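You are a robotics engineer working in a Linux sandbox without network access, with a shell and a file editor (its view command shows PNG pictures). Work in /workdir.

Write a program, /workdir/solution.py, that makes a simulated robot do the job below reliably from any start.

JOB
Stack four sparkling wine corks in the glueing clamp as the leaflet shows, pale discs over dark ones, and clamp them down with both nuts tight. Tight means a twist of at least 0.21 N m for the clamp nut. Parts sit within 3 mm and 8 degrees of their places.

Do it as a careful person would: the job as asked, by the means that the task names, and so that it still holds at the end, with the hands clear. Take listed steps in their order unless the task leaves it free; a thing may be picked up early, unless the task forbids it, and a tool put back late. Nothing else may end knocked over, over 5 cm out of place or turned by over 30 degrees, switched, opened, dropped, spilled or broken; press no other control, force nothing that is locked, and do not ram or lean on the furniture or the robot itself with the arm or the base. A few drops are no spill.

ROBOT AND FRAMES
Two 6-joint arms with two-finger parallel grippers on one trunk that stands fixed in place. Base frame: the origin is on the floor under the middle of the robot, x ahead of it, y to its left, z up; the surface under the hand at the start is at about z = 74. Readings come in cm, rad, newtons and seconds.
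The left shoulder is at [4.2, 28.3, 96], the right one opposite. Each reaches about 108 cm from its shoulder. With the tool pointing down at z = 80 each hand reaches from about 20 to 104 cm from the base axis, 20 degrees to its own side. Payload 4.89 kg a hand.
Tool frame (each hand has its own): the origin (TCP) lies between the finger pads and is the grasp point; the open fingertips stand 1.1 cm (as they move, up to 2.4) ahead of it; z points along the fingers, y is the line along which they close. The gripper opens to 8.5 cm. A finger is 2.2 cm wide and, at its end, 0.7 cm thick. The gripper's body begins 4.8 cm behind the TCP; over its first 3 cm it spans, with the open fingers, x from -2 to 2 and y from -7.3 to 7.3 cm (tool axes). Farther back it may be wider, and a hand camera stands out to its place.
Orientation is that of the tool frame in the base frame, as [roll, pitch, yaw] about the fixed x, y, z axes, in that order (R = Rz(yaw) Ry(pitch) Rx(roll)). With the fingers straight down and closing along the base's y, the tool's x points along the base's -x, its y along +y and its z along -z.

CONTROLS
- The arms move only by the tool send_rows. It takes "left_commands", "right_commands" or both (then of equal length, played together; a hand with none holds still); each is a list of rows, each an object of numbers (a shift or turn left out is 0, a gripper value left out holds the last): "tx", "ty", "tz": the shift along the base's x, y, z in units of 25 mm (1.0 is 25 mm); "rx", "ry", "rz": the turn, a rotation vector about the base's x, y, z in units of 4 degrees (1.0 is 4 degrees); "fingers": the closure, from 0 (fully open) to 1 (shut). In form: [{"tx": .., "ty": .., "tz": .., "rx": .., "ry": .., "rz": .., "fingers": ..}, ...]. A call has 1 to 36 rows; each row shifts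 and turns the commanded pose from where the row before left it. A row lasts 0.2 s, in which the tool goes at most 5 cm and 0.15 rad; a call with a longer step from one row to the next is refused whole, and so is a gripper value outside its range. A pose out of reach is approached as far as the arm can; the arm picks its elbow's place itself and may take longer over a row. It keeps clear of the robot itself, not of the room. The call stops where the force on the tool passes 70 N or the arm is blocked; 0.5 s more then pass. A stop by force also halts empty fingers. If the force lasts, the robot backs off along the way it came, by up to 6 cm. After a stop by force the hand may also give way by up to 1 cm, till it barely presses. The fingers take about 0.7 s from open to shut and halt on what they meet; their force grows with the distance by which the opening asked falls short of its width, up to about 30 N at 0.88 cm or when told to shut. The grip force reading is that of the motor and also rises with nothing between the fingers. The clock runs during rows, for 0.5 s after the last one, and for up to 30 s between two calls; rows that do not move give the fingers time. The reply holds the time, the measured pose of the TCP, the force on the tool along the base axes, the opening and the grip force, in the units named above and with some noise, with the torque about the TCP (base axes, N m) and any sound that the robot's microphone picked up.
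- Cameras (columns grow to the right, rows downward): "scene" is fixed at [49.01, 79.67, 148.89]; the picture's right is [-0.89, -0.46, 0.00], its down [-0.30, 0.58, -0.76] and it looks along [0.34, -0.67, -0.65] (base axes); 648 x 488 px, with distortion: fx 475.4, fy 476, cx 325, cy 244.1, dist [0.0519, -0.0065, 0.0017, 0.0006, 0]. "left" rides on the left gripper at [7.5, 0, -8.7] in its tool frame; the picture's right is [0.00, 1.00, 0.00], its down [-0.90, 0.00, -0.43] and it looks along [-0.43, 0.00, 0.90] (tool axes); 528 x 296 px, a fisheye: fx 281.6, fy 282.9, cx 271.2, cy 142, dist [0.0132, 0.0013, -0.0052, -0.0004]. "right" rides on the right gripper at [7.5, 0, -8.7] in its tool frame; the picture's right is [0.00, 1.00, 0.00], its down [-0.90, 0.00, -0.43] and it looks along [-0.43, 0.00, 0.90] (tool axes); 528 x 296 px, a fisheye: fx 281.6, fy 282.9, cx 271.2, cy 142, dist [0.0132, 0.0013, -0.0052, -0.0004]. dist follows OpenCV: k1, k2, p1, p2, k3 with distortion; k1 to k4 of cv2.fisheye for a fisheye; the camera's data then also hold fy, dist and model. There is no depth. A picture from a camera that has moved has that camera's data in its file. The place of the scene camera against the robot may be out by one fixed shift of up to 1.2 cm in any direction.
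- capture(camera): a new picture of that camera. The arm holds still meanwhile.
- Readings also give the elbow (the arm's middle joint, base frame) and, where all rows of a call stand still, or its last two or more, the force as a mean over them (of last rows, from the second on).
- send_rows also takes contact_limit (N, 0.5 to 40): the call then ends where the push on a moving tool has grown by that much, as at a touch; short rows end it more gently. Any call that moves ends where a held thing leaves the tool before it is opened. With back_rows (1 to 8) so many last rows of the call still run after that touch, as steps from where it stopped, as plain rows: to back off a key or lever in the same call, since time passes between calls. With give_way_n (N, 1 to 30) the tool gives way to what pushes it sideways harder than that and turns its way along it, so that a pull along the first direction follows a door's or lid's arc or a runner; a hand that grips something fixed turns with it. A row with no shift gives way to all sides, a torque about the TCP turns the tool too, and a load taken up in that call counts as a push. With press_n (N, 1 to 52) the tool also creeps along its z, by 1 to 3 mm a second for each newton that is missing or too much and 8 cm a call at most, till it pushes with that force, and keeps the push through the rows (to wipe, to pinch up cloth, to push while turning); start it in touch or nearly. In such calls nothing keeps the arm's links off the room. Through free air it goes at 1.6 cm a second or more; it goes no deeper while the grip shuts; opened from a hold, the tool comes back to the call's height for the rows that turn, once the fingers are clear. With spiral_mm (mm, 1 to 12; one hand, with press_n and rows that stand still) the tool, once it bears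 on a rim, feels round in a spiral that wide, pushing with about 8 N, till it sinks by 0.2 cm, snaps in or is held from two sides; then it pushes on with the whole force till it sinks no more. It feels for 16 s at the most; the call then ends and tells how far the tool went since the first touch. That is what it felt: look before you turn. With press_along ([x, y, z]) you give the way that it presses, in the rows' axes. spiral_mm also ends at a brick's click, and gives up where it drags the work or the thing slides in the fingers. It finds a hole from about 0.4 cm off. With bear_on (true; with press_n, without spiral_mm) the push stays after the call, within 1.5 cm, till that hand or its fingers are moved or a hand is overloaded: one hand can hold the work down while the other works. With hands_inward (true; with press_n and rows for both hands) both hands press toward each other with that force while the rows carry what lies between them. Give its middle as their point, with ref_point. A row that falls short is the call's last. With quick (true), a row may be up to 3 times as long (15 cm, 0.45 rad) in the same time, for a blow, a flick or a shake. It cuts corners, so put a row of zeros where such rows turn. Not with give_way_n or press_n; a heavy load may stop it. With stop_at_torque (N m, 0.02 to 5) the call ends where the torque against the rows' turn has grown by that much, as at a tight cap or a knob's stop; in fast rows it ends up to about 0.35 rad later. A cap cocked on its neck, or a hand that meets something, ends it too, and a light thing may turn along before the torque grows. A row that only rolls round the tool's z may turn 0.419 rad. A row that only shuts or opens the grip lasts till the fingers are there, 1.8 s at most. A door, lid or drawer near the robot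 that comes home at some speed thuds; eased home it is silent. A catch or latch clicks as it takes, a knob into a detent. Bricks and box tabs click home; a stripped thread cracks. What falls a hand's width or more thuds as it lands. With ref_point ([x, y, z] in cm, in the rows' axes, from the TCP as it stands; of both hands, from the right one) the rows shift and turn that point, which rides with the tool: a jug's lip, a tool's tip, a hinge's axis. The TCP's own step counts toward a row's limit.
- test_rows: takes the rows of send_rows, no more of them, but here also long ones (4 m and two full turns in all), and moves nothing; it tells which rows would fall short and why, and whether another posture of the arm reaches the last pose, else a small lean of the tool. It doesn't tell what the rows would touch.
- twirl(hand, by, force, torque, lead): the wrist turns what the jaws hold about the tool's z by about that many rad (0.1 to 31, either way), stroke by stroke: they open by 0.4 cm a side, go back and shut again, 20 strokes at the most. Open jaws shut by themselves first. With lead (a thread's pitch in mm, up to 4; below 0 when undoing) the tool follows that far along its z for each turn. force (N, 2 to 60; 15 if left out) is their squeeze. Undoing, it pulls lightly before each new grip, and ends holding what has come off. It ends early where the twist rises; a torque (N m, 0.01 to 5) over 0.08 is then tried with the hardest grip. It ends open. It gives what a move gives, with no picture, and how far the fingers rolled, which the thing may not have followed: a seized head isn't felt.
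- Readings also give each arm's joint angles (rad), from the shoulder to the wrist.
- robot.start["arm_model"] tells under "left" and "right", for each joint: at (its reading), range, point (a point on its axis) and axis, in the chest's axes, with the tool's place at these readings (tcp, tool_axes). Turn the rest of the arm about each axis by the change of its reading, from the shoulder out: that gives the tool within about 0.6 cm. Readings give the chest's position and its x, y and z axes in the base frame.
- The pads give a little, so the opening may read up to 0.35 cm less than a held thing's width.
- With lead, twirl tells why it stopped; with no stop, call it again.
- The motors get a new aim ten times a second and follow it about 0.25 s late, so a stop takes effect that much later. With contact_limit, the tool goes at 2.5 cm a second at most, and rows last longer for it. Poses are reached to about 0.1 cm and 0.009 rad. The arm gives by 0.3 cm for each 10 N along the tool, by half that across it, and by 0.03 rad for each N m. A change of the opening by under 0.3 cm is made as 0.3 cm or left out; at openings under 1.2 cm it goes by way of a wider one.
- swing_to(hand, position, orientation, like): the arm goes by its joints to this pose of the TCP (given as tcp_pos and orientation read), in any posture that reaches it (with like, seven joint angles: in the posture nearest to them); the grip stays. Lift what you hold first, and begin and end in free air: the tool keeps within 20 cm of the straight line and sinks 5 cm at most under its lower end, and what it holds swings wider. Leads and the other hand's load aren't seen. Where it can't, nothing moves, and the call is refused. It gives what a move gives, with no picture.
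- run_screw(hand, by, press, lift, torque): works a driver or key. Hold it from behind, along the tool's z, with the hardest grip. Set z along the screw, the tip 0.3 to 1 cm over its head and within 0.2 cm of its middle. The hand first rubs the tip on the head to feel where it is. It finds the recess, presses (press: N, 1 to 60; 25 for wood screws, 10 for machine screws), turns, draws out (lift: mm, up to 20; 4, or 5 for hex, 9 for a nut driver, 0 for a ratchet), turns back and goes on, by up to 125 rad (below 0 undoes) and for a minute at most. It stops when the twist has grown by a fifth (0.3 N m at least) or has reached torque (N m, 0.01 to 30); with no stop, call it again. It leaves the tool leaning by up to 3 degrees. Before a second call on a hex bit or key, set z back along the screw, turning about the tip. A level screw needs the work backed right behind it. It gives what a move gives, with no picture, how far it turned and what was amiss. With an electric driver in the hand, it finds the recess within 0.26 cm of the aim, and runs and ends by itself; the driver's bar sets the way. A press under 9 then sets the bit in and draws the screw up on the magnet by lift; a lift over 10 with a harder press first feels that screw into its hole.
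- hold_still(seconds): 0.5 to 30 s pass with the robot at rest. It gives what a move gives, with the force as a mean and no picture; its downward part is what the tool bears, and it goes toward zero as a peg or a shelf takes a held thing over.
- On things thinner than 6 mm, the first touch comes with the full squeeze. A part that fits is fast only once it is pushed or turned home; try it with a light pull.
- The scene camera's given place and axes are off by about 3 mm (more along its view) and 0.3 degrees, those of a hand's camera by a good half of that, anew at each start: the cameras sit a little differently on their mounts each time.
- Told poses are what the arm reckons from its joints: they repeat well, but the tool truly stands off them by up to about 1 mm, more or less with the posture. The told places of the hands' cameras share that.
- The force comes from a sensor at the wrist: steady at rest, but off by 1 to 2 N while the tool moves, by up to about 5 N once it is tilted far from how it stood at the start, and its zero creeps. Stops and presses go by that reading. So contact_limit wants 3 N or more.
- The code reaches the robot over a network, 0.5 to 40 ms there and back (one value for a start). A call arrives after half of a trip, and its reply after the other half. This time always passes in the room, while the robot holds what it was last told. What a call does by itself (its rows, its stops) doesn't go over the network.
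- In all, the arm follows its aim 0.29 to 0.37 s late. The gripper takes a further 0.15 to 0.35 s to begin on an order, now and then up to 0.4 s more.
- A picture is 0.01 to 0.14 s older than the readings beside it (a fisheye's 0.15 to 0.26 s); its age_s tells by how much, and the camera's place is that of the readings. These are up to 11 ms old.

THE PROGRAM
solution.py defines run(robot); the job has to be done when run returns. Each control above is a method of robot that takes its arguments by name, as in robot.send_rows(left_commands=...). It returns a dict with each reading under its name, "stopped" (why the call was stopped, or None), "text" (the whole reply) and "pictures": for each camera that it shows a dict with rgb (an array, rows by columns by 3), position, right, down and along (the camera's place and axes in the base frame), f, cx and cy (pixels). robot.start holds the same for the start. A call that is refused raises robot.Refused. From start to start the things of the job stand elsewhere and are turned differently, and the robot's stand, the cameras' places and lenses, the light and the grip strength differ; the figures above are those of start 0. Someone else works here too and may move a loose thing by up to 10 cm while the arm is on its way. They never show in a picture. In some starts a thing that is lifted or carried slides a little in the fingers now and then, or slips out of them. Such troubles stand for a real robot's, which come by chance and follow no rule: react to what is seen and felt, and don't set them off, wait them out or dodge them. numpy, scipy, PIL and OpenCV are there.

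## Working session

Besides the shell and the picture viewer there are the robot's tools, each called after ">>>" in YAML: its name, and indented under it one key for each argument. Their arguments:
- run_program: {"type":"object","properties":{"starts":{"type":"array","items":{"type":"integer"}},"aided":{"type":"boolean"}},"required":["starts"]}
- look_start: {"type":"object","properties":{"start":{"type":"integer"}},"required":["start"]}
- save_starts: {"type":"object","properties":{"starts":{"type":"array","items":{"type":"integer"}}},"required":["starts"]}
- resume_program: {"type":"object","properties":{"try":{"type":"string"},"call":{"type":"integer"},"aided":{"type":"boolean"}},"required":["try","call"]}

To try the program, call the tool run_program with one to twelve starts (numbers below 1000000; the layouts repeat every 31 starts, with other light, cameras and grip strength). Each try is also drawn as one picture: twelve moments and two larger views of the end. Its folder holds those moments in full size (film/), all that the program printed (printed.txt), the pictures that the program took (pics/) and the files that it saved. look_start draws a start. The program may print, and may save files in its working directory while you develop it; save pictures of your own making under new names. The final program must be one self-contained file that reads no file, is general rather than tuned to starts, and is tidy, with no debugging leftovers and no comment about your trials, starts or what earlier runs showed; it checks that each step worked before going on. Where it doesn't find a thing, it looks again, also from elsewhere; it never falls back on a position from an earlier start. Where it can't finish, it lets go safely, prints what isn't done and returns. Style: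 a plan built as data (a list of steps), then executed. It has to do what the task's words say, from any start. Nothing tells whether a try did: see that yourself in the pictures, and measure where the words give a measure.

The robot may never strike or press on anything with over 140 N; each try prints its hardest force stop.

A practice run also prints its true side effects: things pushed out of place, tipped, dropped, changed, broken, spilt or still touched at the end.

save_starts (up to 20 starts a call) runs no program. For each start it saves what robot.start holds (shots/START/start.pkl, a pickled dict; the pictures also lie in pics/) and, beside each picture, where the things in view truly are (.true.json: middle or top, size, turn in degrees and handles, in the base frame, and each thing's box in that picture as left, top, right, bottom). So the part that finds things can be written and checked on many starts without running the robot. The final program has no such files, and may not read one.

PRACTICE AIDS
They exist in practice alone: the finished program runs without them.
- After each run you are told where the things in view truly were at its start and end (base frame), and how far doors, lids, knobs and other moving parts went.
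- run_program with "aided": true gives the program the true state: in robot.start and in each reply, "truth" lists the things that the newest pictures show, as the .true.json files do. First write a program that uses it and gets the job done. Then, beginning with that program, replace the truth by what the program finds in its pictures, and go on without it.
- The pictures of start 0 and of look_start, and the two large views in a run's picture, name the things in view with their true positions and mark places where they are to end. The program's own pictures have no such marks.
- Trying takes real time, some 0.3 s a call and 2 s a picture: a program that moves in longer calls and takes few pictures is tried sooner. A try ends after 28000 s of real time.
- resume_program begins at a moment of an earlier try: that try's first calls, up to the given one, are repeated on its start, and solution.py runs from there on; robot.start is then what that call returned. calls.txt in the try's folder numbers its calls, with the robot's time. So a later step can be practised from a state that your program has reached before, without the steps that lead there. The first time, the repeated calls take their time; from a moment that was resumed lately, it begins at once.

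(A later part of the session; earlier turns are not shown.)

View /workdir/tmp/a.png

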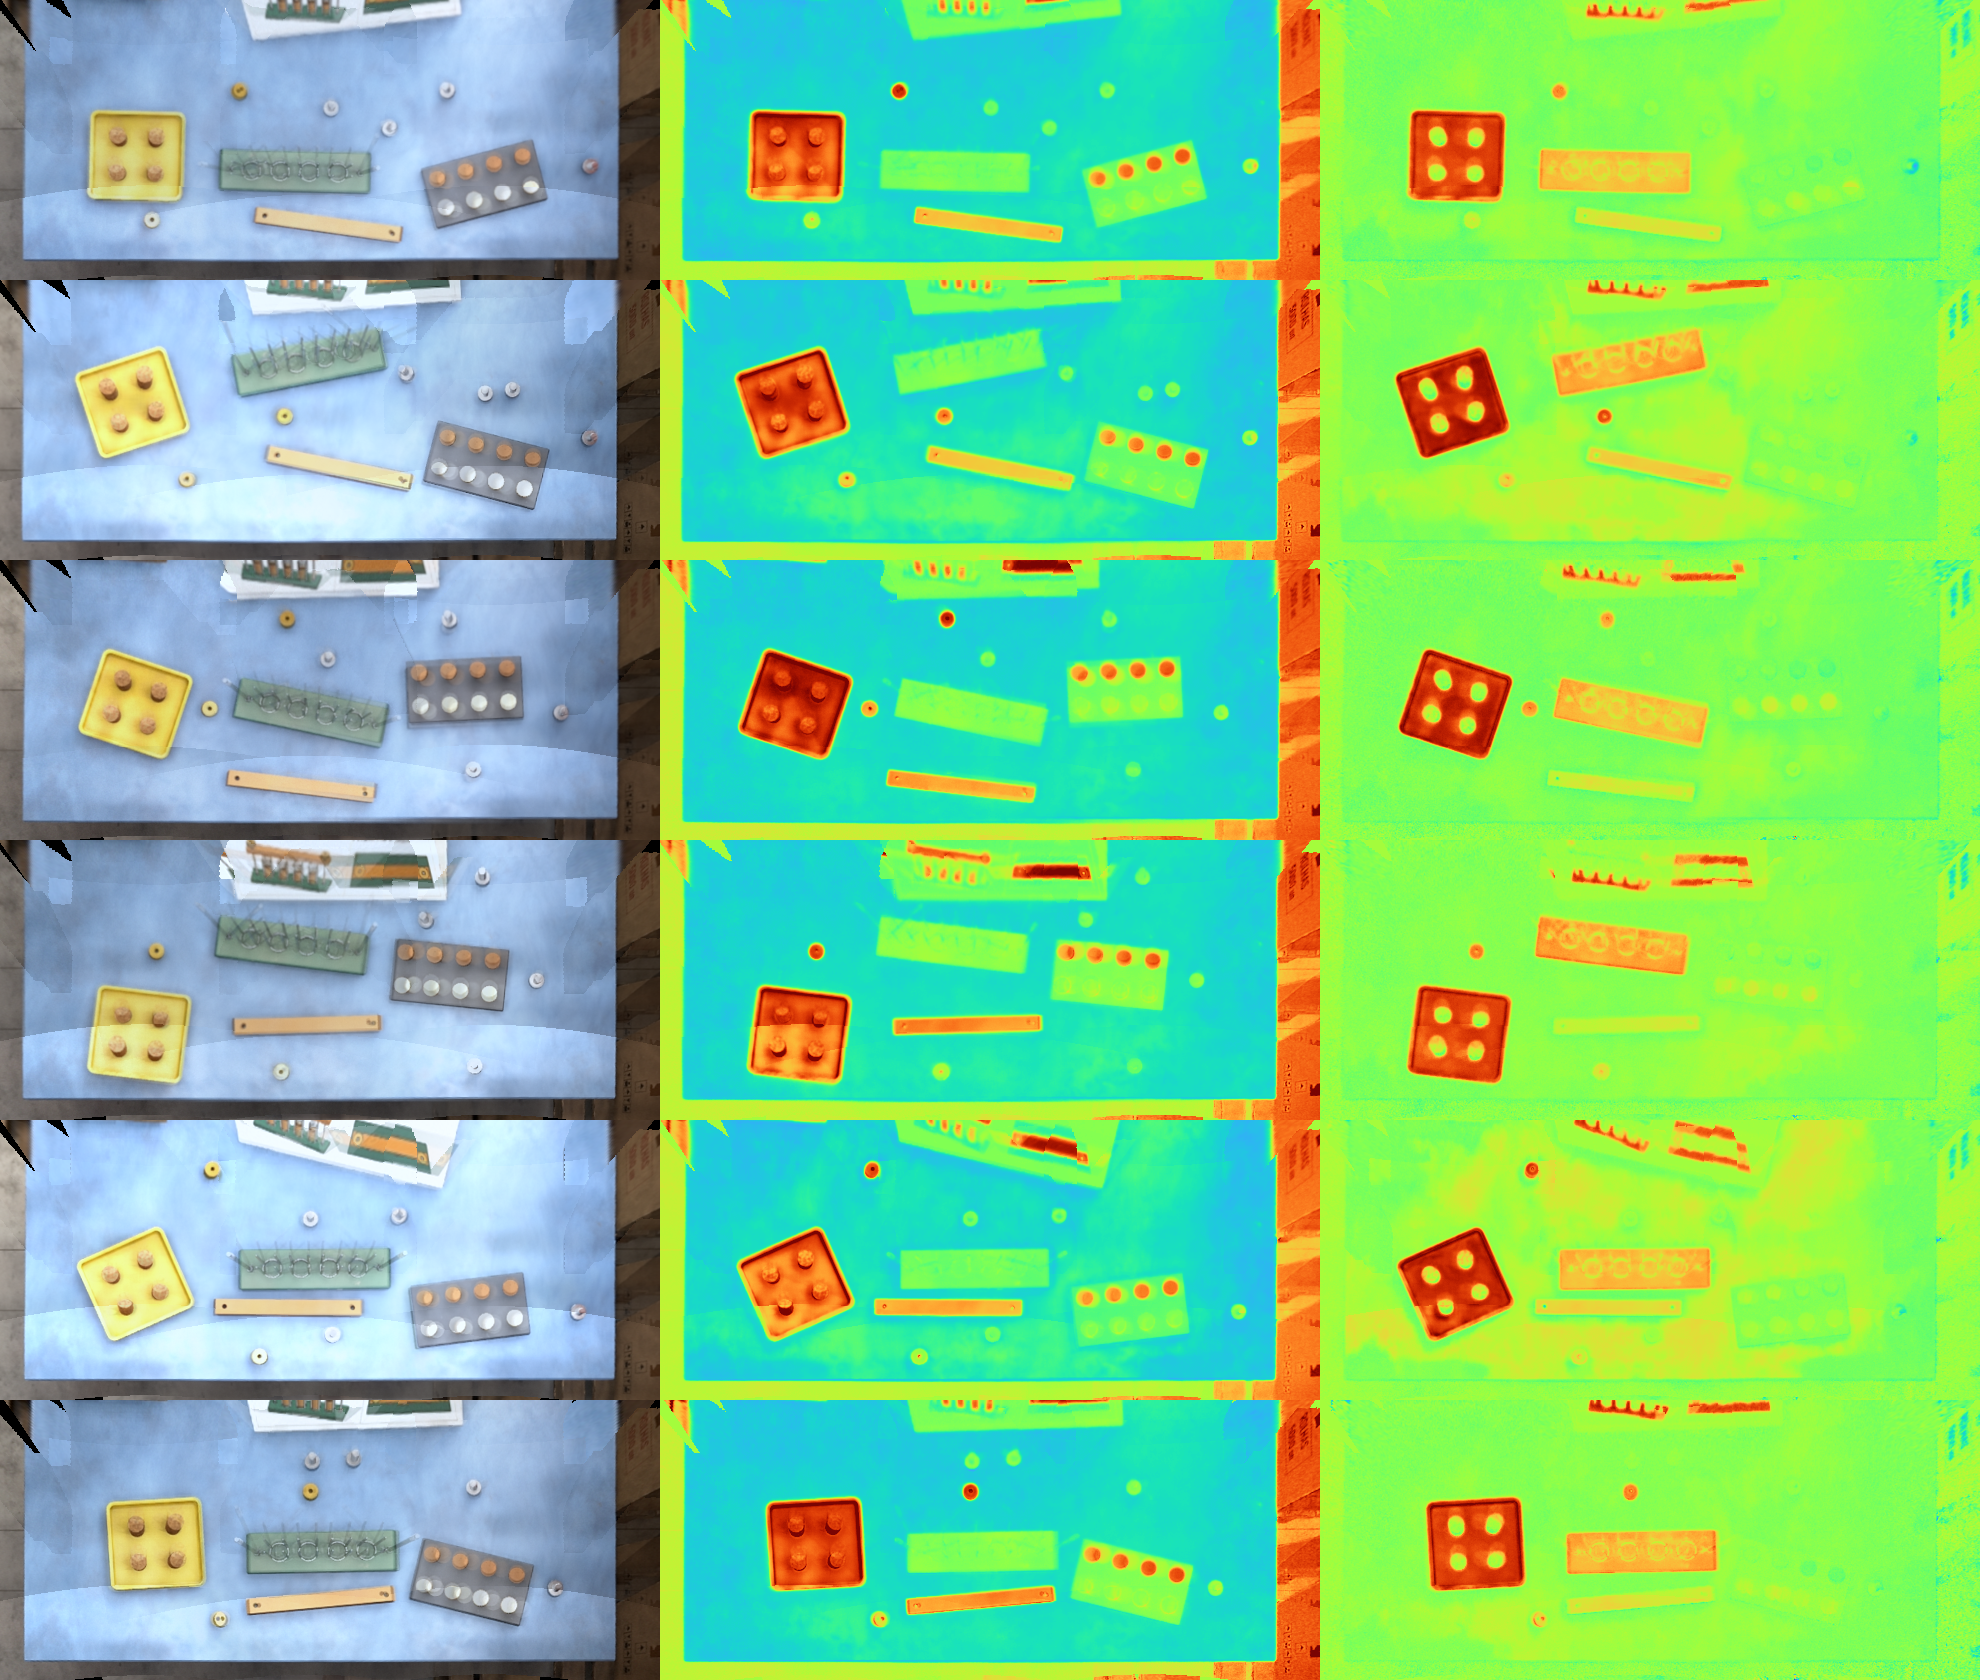

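```bash
cd /workdir && ls -la . src dev tmp runs | head -150
```

```text
.:
total 52
drwxr-xr-x  9 agent agent 4096 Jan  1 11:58 .
drwxr-xr-x 22 root  root  4096 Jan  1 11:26 ..
drwxr-xr-x  2 agent agent 4096 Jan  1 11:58 dev
drwxr-xr-x  2 agent agent 4096 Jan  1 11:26 pics
drwxr-xr-x 17 agent agent 4096 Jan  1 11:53 runs
drwxr-xr-x 33 agent agent 4096 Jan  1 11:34 shots
-rw-r--r--  1 agent agent 8548 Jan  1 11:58 solution.py
drwxr-xr-x  2 agent agent 4096 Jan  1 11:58 src
drwxr-xr-x  3 agent agent 4096 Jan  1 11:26 start0
drwxr-xr-x  2 agent agent 4096 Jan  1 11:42 tmp

dev:
total 24
drwxr-xr-x 2 agent agent 4096 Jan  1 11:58 .
drwxr-xr-x 9 agent agent 4096 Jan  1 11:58 ..
-rwxr-xr-x 1 agent agent  173 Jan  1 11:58 build.sh
-rw-r--r-- 1 agent agent 2204 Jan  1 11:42 cam.py
-rw-r--r-- 1 agent agent 2854 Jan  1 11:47 mini.py
-rw-r--r-- 1 agent agent  805 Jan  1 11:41 mont.py

runs:
total 68
drwxr-xr-x 17 agent agent 4096 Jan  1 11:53 .
drwxr-xr-x  9 agent agent 4096 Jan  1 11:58 ..
drwxr-xr-x  4 agent agent 4096 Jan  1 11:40 003_start0
drwxr-xr-x  4 agent agent 4096 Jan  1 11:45 004_start0
drwxr-xr-x  4 agent agent 4096 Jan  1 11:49 005_start0
drwxr-xr-x  4 agent agent 4096 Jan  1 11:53 006_start0
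drwxr-xr-x  4 agent agent 4096 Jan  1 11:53 006_start1
drwxr-xr-x  4 agent agent 4096 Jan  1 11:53 006_start10
drwxr-xr-x  4 agent agent 4096 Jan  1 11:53 006_start11
drwxr-xr-x  4 agent agent 4096 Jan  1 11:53 006_start2
drwxr-xr-x  4 agent agent 4096 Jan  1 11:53 006_start3
drwxr-xr-x  4 agent agent 4096 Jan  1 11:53 006_start4
drwxr-xr-x  4 agent agent 4096 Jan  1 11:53 006_start5
drwxr-xr-x  4 agent agent 4096 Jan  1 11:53 006_start6
drwxr-xr-x  4 agent agent 4096 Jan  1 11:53 006_start7
drwxr-xr-x  4 agent agent 4096 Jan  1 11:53 006_start8
drwxr-xr-x  4 agent agent 4096 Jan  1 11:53 006_start9

src:
total 20
drwxr-xr-x 2 agent agent 4096 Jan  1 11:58 .
drwxr-xr-x 9 agent agent 4096 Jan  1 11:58 ..
-rw-r--r-- 1 agent agent 2668 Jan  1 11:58 a_head.py
-rw-r--r-- 1 agent agent 2171 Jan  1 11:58 b_tool.py
-rw-r--r-- 1 agent agent 3709 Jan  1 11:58 c_view.py

tmp:
total 24612
drwxr-xr-x 2 agent agent    4096 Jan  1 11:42 .
drwxr-xr-x 9 agent agent    4096 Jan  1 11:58 ..
-rw-r--r-- 1 agent agent 4562392 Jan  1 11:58 a.png
-rw-r--r-- 1 agent agent 1489659 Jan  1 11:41 b.png
-rw-r--r-- 1 agent agent 3776707 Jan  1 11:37 m.png
-rw-r--r-- 1 agent agent 2879289 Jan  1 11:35 m0.png
-rw-r--r-- 1 agent agent 2995572 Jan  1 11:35 m12.png
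-rw-r--r-- 1 agent agent 2983338 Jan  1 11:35 m18.png
-rw-r--r-- 1 agent agent 2957701 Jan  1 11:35 m24.png
-rw-r--r-- 1 agent agent  487924 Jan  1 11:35 m30.png
-rw-r--r-- 1 agent agent 3038778 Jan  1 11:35 m6.png
-rw-r--r-- 1 agent agent    1113 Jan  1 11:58 t.py
```

```bash
cd /workdir && cat src/a_head.py src/b_tool.py src/c_view.py && cat dev/mini.py dev/cam.py dev/mont.py dev/build.sh
```

```text
"""Stack four sparkling wine corks in the glueing clamp and clamp them down.

Lengths are in cm and angles in degrees, all in the robot's base frame.
"""
import math
from dataclasses import dataclass, field, replace

import cv2
import numpy as np
from scipy import ndimage, optimize
from scipy.spatial.transform import Rotation

# ---------------------------------------------------------------- the things

TABLE = 74.0
TRAY_FLOOR = TABLE + 0.4
PEDESTAL = TABLE + 1.8
PLATE_TOP = TABLE + 1.0
PIN_TOP = TABLE + 7.2
STUD_TOP = TABLE + 11.0

PLATE_SIZE = (30.0, 8.0)
BAR_SIZE = (29.6, 3.0)
CORK_TRAY_SIZE = (19.0, 18.0)
DISC_TRAY_SIZE = (23.2, 12.6)
CAGES = (-8.4, -2.8, 2.8, 8.4)
STUDS = (-12.8, 12.8)
PIN_OFFSET = (1.56, 0.98)
RING_RADIUS = 1.84
STUD_RADIUS = 0.4
RADIUS = 1.5
BOSS_RADIUS = 0.7
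FLANGE = 0.5
HOLE_RADIUS = {"nut": 0.43, "bar": 0.47}
HEIGHT = {"body": 3.6, "dark": 0.6, "pale": 0.6, "pad": 2.4, "bar": 0.9, "nut": 1.1}


class Trouble(Exception):
    """A step that did not work out."""


def heading(degrees):
    """The level unit vector that points this way."""
    return np.array([math.cos(math.radians(degrees)), math.sin(math.radians(degrees))])


def bearing(vector):
    return math.degrees(math.atan2(vector[1], vector[0]))


def wrap(degrees, period=360.0):
    return (degrees + period / 2) % period - period / 2


def at_height(xy, z):
    xy = np.asarray(xy, float)
    return np.concatenate([xy, np.broadcast_to(z, xy.shape[:-1])[..., None]], -1)


def distance(a, b):
    return float(np.linalg.norm(np.asarray(a)[:2] - np.asarray(b)[:2]))


def circle(radius, count=48):
    angle = np.arange(count) * 2 * math.pi / count
    return radius * np.stack([np.cos(angle), np.sin(angle)], -1)


@dataclass
class Slab:
    """A rectangular thing that lies flat."""
    xy: np.ndarray
    yaw: float
    size: tuple

    def point(self, along, across=0.0):
        along, across = np.asarray(along)[..., None], np.asarray(across)[..., None]
        return self.xy + along * heading(self.yaw) + across * heading(self.yaw + 90)

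    def local(self, xy):
        offset = np.asarray(xy) - self.xy
        return offset @ heading(self.yaw), offset @ heading(self.yaw + 90)

    def outside(self, xy):
        """How far these points lie outside the outline; below zero within it."""
        along, across = self.local(xy)
        return np.maximum(np.abs(along) - self.size[0] / 2, np.abs(across) - self.size[1] / 2)


@dataclass(eq=False)
class Part:
    """A round part that stands upright."""
    kind: str
    xy: np.ndarray
    foot: float
    score: float = 1.0

    @property
    def top(self):
        return self.foot + HEIGHT[self.kind]


# ---------------------------------------------------------------- the hand

FINGERS_DOWN = np.diag([-1.0, 1.0, -1.0])
FULL_OPENING = 8.5


@dataclass(frozen=True)
class Pose:
    """A place of the TCP. The tool leans about its closing axis, its tips toward yaw."""
    p: np.ndarray
    yaw: float = 0.0
    lean: float = 0.0

    @property
    def axes(self):
        return Rotation.from_euler("yz", [-self.lean, self.yaw], degrees=True).as_matrix() @ FINGERS_DOWN

    def shifted(self, xy=(0.0, 0.0), z=0.0):
        return replace(self, p=self.p + at_height(xy, z))

    def at(self, z):
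        return replace(self, p=at_height(self.p[:2], z))

    def toward(self, other, share):
        return Pose(self.p + share * (other.p - self.p), self.yaw + share * (other.yaw - self.yaw),
                    self.lean + share * (other.lean - self.lean))


def tip_length(opening):
    """How far the fingertips stand ahead of the TCP; they swing on links."""
    link = 5.715
    return 2.4 - link + math.sqrt(link ** 2 - (opening / 2 - 0.6) ** 2)


def hand_boxes(opening):
    """The gripper with its cameras as boxes (x, y and z ranges) in the tool frame."""
    tip, half = tip_length(opening), opening / 2
    boxes = [((-2.0, 2.0), (-3.8, 3.8), (-10.0, -4.8)), ((-3.8, 3.8), (-4.2, 4.2), (-20.0, -10.0)),
             ((-5.7, -3.0), (-2.2, 2.2), (-12.0, -8.3)), ((3.8, 9.8), (-1.8, 1.8), (-12.0, -8.3))]
    for side in (-1, 1):
        for x, y, z in (((-1.1, 1.1), (half, half + 0.75), (tip - 1.0, tip)),
                        ((-1.1, 1.1), (half, half + 1.1), (tip - 4.2, tip - 1.0)),
                        ((-2.0, 2.0), (max(half - 1.0, 1.0), half + 3.2), (-5.0, tip - 4.2)),
                        ((-1.5, 1.5), (3.0, 7.3), (-8.0, -4.8))):
            boxes.append((x, tuple(sorted((side * y[0], side * y[1]))), z))
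    return boxes


def box_points(boxes, spacing):
    """Points that fill these boxes, their faces included."""
    grids = [np.meshgrid(*(np.linspace(low, high, 1 + math.ceil((high - low) / spacing)) for low, high in box))
             for box in boxes]
    return np.concatenate([np.stack(grid, -1).reshape(-1, 3) for grid in grids])


# ---------------------------------------------------------------- pictures

TABLE_TINT = np.array([0.76, 0.97, 1.27])


class View:
    """A picture with its camera. The mount error (shift, turn) is in the camera's axes."""

    def __init__(self, picture, mount_error=np.zeros(6)):
        self.picture = picture
        left, _, right = np.linalg.svd([picture["right"], picture["down"], picture["along"]])
        told = left @ right
        self.origin = np.asarray(picture["position"], float) + mount_error[:3] @ told
        self.axes = Rotation.from_rotvec(mount_error[3:]).as_matrix() @ told
        self.focus = np.array([picture["f"], picture.get("fy", picture["f"])])
        self.centre = np.array([picture["cx"], picture["cy"]])
        self.rgb = self.clear = self.hand = None

    def develop(self, hand=None, boxes=()):
        """Takes the colour cast out, going by the table, and masks the hand with its load."""
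        rgb = np.asarray(self.picture["rgb"], np.float32)
        pixels = rgb[::4, ::4].reshape(-1, 3)
        table = pixels[(pixels[:, 2] > 1.2 * pixels[:, 0]) & (pixels[:, 2] > 90) & (pixels[:, 2] < 245)]
        if len(table) > 200:
            tint = np.median(table / table.mean(1, keepdims=True), 0)
            rgb = rgb * np.sqrt(TABLE_TINT / tint).astype(np.float32)
        self.rgb, self.hand = rgb, hand
        clear = np.zeros(rgb.shape[:2], np.uint8)
        clear[2:-2, 2:-2] = 1
        for box in boxes:
            if box[2][1] > -8.0:
                outline = self.project(hand.p + box_points([box], 1.5) @ hand.axes.T)
                cv2.fillConvexPoly(clear, cv2.convexHull(np.round(outline).astype(np.int32)), 0)
        self.clear = cv2.erode(clear, np.ones((7, 7), np.uint8), borderValue=1).astype(np.float32)
        return self

    def project(self, points):
        local = (np.asarray(points, float) - self.origin) @ self.axes.T
        k = self.picture["dist"]
        if self.picture["model"] == "fisheye":
            radius = np.linalg.norm(local[..., :2], axis=-1) + 1e-9
            angle = np.arctan2(radius, local[..., 2])
            bent = angle * np.polyval([k[3], k[2], k[1], k[0], 1.0], angle ** 2)
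            flat = local[..., :2] * (bent / radius)[..., None]
        else:
            x, y = (local[..., i] / np.maximum(local[..., 2], 1e-3) for i in (0, 1))
            square = np.minimum(x * x + y * y, 2.0)
            gain = np.polyval([k[4], k[1], k[0], 1.0], square)
            flat = np.stack([x * gain + 2 * k[2] * x * y + k[3] * (square + 2 * x * x),
                             y * gain + 2 * k[3] * x * y + k[2] * (square + 2 * y * y)], -1)
        return flat * self.focus + self.centre

    def sample(self, points):
        """The colours at these points and whether the camera has a clear sight of them."""
        pixel = np.clip(self.project(points), -100, 2000).astype(np.float32)
        shape = pixel.shape[:-1]
        pixel = pixel.reshape(shape[0], -1, 2)
        colour = cv2.remap(self.rgb, pixel, None, cv2.INTER_CUBIC, borderMode=cv2.BORDER_REPLICATE)
        seen = cv2.remap(self.clear, pixel, None, cv2.INTER_NEAREST)
        return np.maximum(colour, 0).reshape(shape + (3,)), seen.reshape(shape)

    def detail(self, points):
        """Pixels to a square cm of a level surface at these points."""
        offset = self.origin - points
        return self.focus[0] ** 2 * np.abs(offset[..., 2]) / np.linalg.norm(offset, axis=-1) ** 3


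def tints(colour):
    """Warmth (red over blue), greenness and brightness of colours."""
    red, green, blue = np.moveaxis(colour, -1, 0)
    total = red + green + blue + 20.0
    return (red - blue) / total, (2 * green - red - blue) / total, total / 3

import math, pickle, time
import numpy as np
from scipy.spatial.transform import Rotation as Rot
DOWN=np.diag([-1.,1.,-1.])
def Rz(a): return Rot.from_euler('z',a,degrees=True).as_matrix()
def ori(yaw=0,pitch=0): return Rz(yaw)@Rot.from_euler('y',-pitch,degrees=True).as_matrix()@DOWN
class M:
    def __init__(s,robot):
        s.r=robot; s.last=robot.start; s.shots=[]
    def pose(s,h):
        return np.array(s.last[h+'_tcp_pos']),Rot.from_euler('xyz',s.last[h+'_orientation']).as_matrix()
    def rows(s,h,p,R,step=4.0,rstep=0.13,f=None):
        p0,R0=s.pose(h)
        d=np.array(p,float)-p0; w=Rot.from_matrix((R if R is not None else R0)@R0.T).as_rotvec()
        n=max(1,math.ceil(np.linalg.norm(d)/step),math.ceil(np.linalg.norm(w)/rstep))
        d=d/n/2.5; w=np.degrees(w)/n/4
        row=dict(tx=d[0],ty=d[1],tz=d[2],rx=w[0],ry=w[1],rz=w[2])
        row={k:float(v) for k,v in row.items()}
        if f is not None: row['fingers']=f
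        return [dict(row) for _ in range(n)]
    def send(s,h,rows,**k):
        for i in range(0,len(rows),36):
            s.last=s.r.send_rows(**{h+'_commands':rows[i:i+36]},**k)
            if s.last['stopped']: print('stopped',s.last['stopped']); break
        return s.last
    def go(s,h,p,R=None,step=4.0,f=None,rstep=0.13,**k):
        s.send(h,s.rows(h,p,R,step,rstep,f),**k)
        return s.last
    def grip(s,h,w):
        return s.send(h,[dict(fingers=float(np.clip(1-w/8.5,0,1)))])
    def show(s,h,t=''):
        L=s.last
        print(t,'t',L['clock'],L[h+'_tcp_pos'],L[h+'_orientation'],'F',L[h+'_contact_force'],'T',L[h+'_torque'],'w',L[h+'_grip_width'],L[h+'_gripper_force'],L['stopped'])
    def shot(s,c,name=''):
        r=s.r.capture(camera=c)
        p=dict(r['pictures'][c]); p['name']=name; p['cam']=c
        for k in r:
            if k not in('pictures','text','truth'): p['r_'+k]=r[k]
        p['truth']=r.get('truth')
        s.shots.append(p); pickle.dump(s.shots,open('shots.pkl','wb'))
        return p
class G:
    def __init__(s,m,h):
        s.m=m;s.h=h;s.p,s.R=m.pose(h)
    def go(s,p,R=None,step=4.0,hold=0,tag=None,rstep=.13,**k):
        m,h=s.m,s.h
        R=s.R if R is None else R
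        d=np.array(p,float)-s.p; w=Rot.from_matrix(R@s.R.T).as_rotvec()
        n=max(1,math.ceil(np.linalg.norm(d)/step-1e-6),math.ceil(np.linalg.norm(w)/rstep))
        d=d/n/2.5; w=np.degrees(w)/n/4
        row={a:float(b) for a,b in zip(['tx','ty','tz','rx','ry','rz'],[*d,*w])}
        m.send(h,[row]*n+[{}]*hold,**k)
        s.p=np.array(p,float); s.R=R
        q,Q=m.pose(h); L=m.last
        if tag is not None: print(tag,'t',L['clock'],'cmd',np.round(p,2),'err',np.round(q-p,2),np.round(Rot.from_matrix(Q@R.T).as_rotvec()*1000),'F',L[h+'_contact_force'],'T',L[h+'_torque'],L[h+'_grip_width'],L[h+'_gripper_force'])
        if L['stopped']: s.p,s.R=q,Q
        return q
import numpy as np, cv2, pickle, json
class Cam:
    def __init__(s,p):
        s.p=np.array(p['position'],float); R=np.array([p['right'],p['down'],p['along']],float)
        u,_,vt=np.linalg.svd(R); s.R=u@vt
        s.fx,s.fy,s.cx,s.cy=p['f'],p.get('fy',p['f']),p['cx'],p['cy']; s.d=np.array(p['dist'],float); s.fish=p['model']=='fisheye'
        s.rgb=p.get('rgb'); s.K=np.array([[s.fx,0,s.cx],[0,s.fy,s.cy],[0,0,1]])
    def proj(s,P):
        q=(np.asarray(P,float)-s.p)@s.R.T; x,y,z=q[...,0],q[...,1],q[...,2]
        if s.fish:
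            r=np.hypot(x,y)+1e-12; t=np.arctan2(r,z); t2=t*t; k=s.d
            m=t*(1+t2*(k[0]+t2*(k[1]+t2*(k[2]+t2*k[3]))))/r; a,b=x*m,y*m
        else:
            x=x/z;y=y/z;r2=x*x+y*y;k=s.d;m=1+r2*(k[0]+r2*(k[1]+r2*k[4]))
            a=x*m+2*k[2]*x*y+k[3]*(r2+2*x*x); b=y*m+k[2]*(r2+2*y*y)+2*k[3]*x*y
        return np.stack([s.fx*a+s.cx,s.fy*b+s.cy],-1)
    def ray(s,uv):
        uv=np.asarray(uv,float); sh=uv.shape[:-1]; uv=uv.reshape(-1,2)
        if s.fish:
            a=(uv[:,0]-s.cx)/s.fx; b=(uv[:,1]-s.cy)/s.fy; r=np.hypot(a,b)+1e-12; t=r.copy(); k=s.d
            for _ in range(6): t2=t*t; t=r/(1+t2*(k[0]+t2*(k[1]+t2*(k[2]+t2*k[3]))))
            q=np.stack([a/r*np.sin(t),b/r*np.sin(t),np.cos(t)],-1)
        else:
            n=cv2.undistortPoints(uv[:,None],s.K,s.d)[:,0]; q=np.c_[n,np.ones(len(n))]; q/=np.linalg.norm(q,axis=1)[:,None]
        return (q@s.R).reshape(sh+(3,))
    def hit(s,uv,z):
        d=s.ray(uv); return s.p+d*((z-s.p[2])/d[...,2])[...,None]
    def ortho(s,x0,x1,y0,y1,z,res):
        X,Y=np.meshgrid(np.arange(x1,x0,-res),np.arange(y1,y0,-res),indexing='ij')
        uv=s.proj(np.stack([X,Y,np.full_like(X,z)],-1)).astype(np.float32)
        return cv2.remap(s.rgb,uv[...,0],uv[...,1],cv2.INTER_CUBIC)
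def tri(cams,uvs):
    A=np.zeros((3,3));b=np.zeros(3)
    for c,uv in zip(cams,uvs):
        d=c.ray(uv); M=np.eye(3)-np.outer(d,d); A+=M; b+=M@c.p
    P=np.linalg.solve(A,b); return P,[np.linalg.norm(c.proj(P)-uv) for c,uv in zip(cams,uvs)]
def load(path):
    p=json.load(open(path+'.json')); p['rgb']=cv2.imread(path+'.png')[...,::-1].copy(); return Cam(p)
np.set_printoptions(precision=2,suppress=True,linewidth=160)
import cv2,sys,numpy as np
def mont(ims,cols,out,scale=1.0,labels=None):
    L=[]
    for k,i in enumerate(ims):
        if isinstance(i,str): lab=i.split('/')[-1]; i=cv2.imread(i)
        else: lab=None
        if labels: lab=labels[k]
        i=cv2.resize(i,None,fx=scale,fy=scale,interpolation=cv2.INTER_CUBIC if scale>=1 else cv2.INTER_AREA)
        if lab: cv2.putText(i,str(lab),(4,16),0,0.5,(0,255,255),1)
        L.append(i)
    h=max(i.shape[0] for i in L); w=max(i.shape[1] for i in L)
    L=[cv2.copyMakeBorder(i,0,h-i.shape[0],0,w-i.shape[1],0) for i in L]
    while len(L)%cols: L.append(np.zeros_like(L[0]))
    cv2.imwrite(out,np.vstack([np.hstack(L[k:k+cols]) for k in range(0,len(L),cols)]))
if __name__=='__main__':
    mont(sys.argv[4:],int(sys.argv[2]),sys.argv[1],float(sys.argv[3]))
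#!/bin/sh
cd /workdir && cat src/*.py > solution.py && for f in "$@"; do cat $f >> solution.py; done; python3 -c "import ast;ast.parse(open('/workdir/solution.py').read())"
```

View /workdir/start0/pics/000_scene.png

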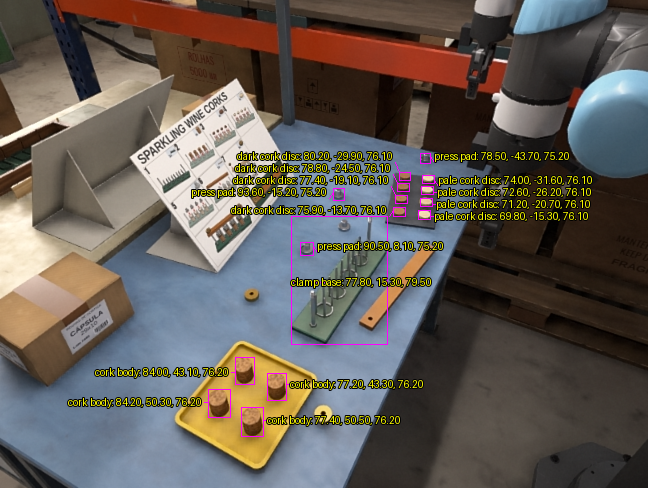

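```bash
cd /workdir && ls runs/003_start0/pics | grep png | tr '\n' ' ' && python3 dev/mont.py tmp/a.png 3 1.0 $(ls runs/003_start0/pics/*.png | grep -v scene | head -15) && cat tmp/t.py && cat shots/0/pics/000_scene.true.json | head -40
```

```text
000_left.png 000_right.png 000_scene.png 002_left.png 004_left.png 006_left.png 009_left.png 011_left.png 013_left.png 017_left.png 020_left.png 024_left.png 026_left.png 030_left.png 034_right.png 036_right.png 038_right.png 041_right.png 043_right.png 047_right.png 049_right.png 052_right.png 054_right.png 055_scene.png import sys; sys.path.insert(0,'dev'); sys.path.insert(0,'.')
from solution import *
from mont import mont
import pickle
np.set_printoptions(precision=2,suppress=True,linewidth=160)
def hv(s):
    v=View(s); yaw=bearing(v.axes[2]); p=v.origin+np.r_[7.5*heading(yaw),-8.75]
    return v.develop(Pose(p,yaw),hand_boxes(8.5))
res=.2
G=np.stack(np.meshgrid(np.arange(112,56,-res),np.arange(74,-58,-res),indexing='ij'),-1)
ims=[]
for i in [0,2,5,7,8,11]:
    S=pickle.load(open(f'runs/006_start{i}/shots.pkl','rb')); V=[hv(s) for s in S]
    P=at_height(G,74.8); C=0;W=0
    for v in V:
        c,s=v.sample(P); w=s*v.detail(P)**2; C=C+c*w[...,None]; W=W+w
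    C=C/(W[...,None]+1e-6); w,g,l=tints(C)
    ims+=[np.clip(C[...,::-1],0,255).astype('u1'),cv2.applyColorMap(np.clip(128+w*400,0,255).astype('u1'),cv2.COLORMAP_TURBO),cv2.applyColorMap(np.clip(128+g*600,0,255).astype('u1'),cv2.COLORMAP_TURBO)]
    px=np.concatenate([s['rgb'][::4,::4].reshape(-1,3) for s in S[1:2]]).astype(float); t=px[(px[:,2]>1.2*px[:,0])&(px[:,2]>90)&(px[:,2]<245)]; print(np.median(t/t.mean(1,keepdims=True),0))
mont(ims,3,'tmp/a.png',1)
{"time_s": 0.0, "things": [{"name": "clamp base", "centre": [77.8, 15.3, 79.5], "size": [30.0, 8.0, 11.0], "yaw": 89.0, "tilt": 0, "foot_top_z": [74.0, 85.0], "box": [291, 216, 387, 344]}, {"name": "cork body", "centre": [84.0, 43.1, 76.2], "size": [3.0, 3.0, 3.6], "yaw": -91.0, "tilt": 0, "foot_top_z": [74.4, 78.0], "box": [235, 357, 254, 384]}, {"name": "dark cork disc", "centre": [75.9, -13.7, 76.1], "size": [3.0, 3.0, 0.6], "yaw": -75.0, "tilt": 0, "foot_top_z": [75.8, 76.4], "box": [393, 207, 405, 216]}, {"name": "pale cork disc", "centre": [69.8, -15.3, 76.1], "size": [3.0, 3.0, 0.6], "yaw": -75.0, "tilt": 0, "foot_top_z": [75.8, 76.4], "box": [418, 210, 430, 219]}, {"name": "press pad", "centre": [93.6, -15.2, 75.2], "size": [3.0, 3.0, 2.4], "yaw": 124.0, "tilt": 0, "foot_top_z": [74.0, 76.4], "box": [333, 188, 344, 200]}, {"name": "cork body", "centre": [84.2, 50.3, 76.2], "size": [3.0, 3.0, 3.6], "yaw": -91.0, "tilt": 0, "foot_top_z": [74.4, 78.0], "box": [208, 389, 230, 417]}, {"name": "dark cork disc", "centre": [77.4, -19.1, 76.1], "size": [3.0, 3.0, 0.6], "yaw": -75.0, "tilt": 0, "foot_top_z": [75.8, 76.4], "box": [395, 195, 407, 203]}, {"name": "pale cork disc", "centre": [71.2, -20.7, 76.1], "size": [3.0, 3.0, 0.6], "yaw": -75.0, "tilt": 0, "foot_top_z": [75.8, 76.4], "box": [420, 198, 432, 206]}, {"name":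 "press pad", "centre": [78.5, -43.7, 75.2], "size": [3.0, 3.0, 2.4], "yaw": -112.0, "tilt": 0, "foot_top_z": [74.0, 76.4], "box": [420, 153, 430, 163]}, {"name": "cork body", "centre": [77.2, 43.3, 76.2], "size": [3.0, 3.0, 3.6], "yaw": -91.0, "tilt": 0, "foot_top_z": [74.4, 78.0], "box": [267, 373, 286, 400]}, {"name": "dark cork disc", "centre": [78.8, -24.5, 76.1], "size": [3.0, 3.0, 0.6], "yaw": -75.0, "tilt": 0, "foot_top_z": [75.8, 76.4], "box": [397, 183, 409, 191]}, {"name": "pale cork disc", "centre": [72.6, -26.2, 76.1], "size": [3.0, 3.0, 0.6], "yaw": -75.0, "tilt": 0, "foot_top_z": [75.8, 76.4], "box": [421, 186, 433, 194]}, {"name": "press pad", "centre": [90.5, 8.1, 75.2], "size": [3.0, 3.0, 2.4], "yaw": 135.0, "tilt": 0, "foot_top_z": [74.0, 76.4], "box": [300, 242, 313, 255]}, {"name": "cork body", "centre": [77.4, 50.5, 76.2], "size": [3.0, 3.0, 3.6], "yaw": -91.0, "tilt": 0, "foot_top_z": [74.4, 78.0], "box": [241, 407, 263, 436]}, {"name": "dark cork disc", "centre": [80.2, -29.9, 76.1], "size": [3.0, 3.0, 0.6], "yaw": -75.0, "tilt": 0, "foot_top_z": [75.8, 76.4], "box": [399, 172, 410, 180]}, {"name": "pale cork disc", "centre": [74.0, -31.6, 76.1], "size": [3.0, 3.0, 0.6], "yaw": -75.0, "tilt": 0, "foot_top_z": [75.8, 76.4], "box": [422, 175, 434, 183]}]}
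```

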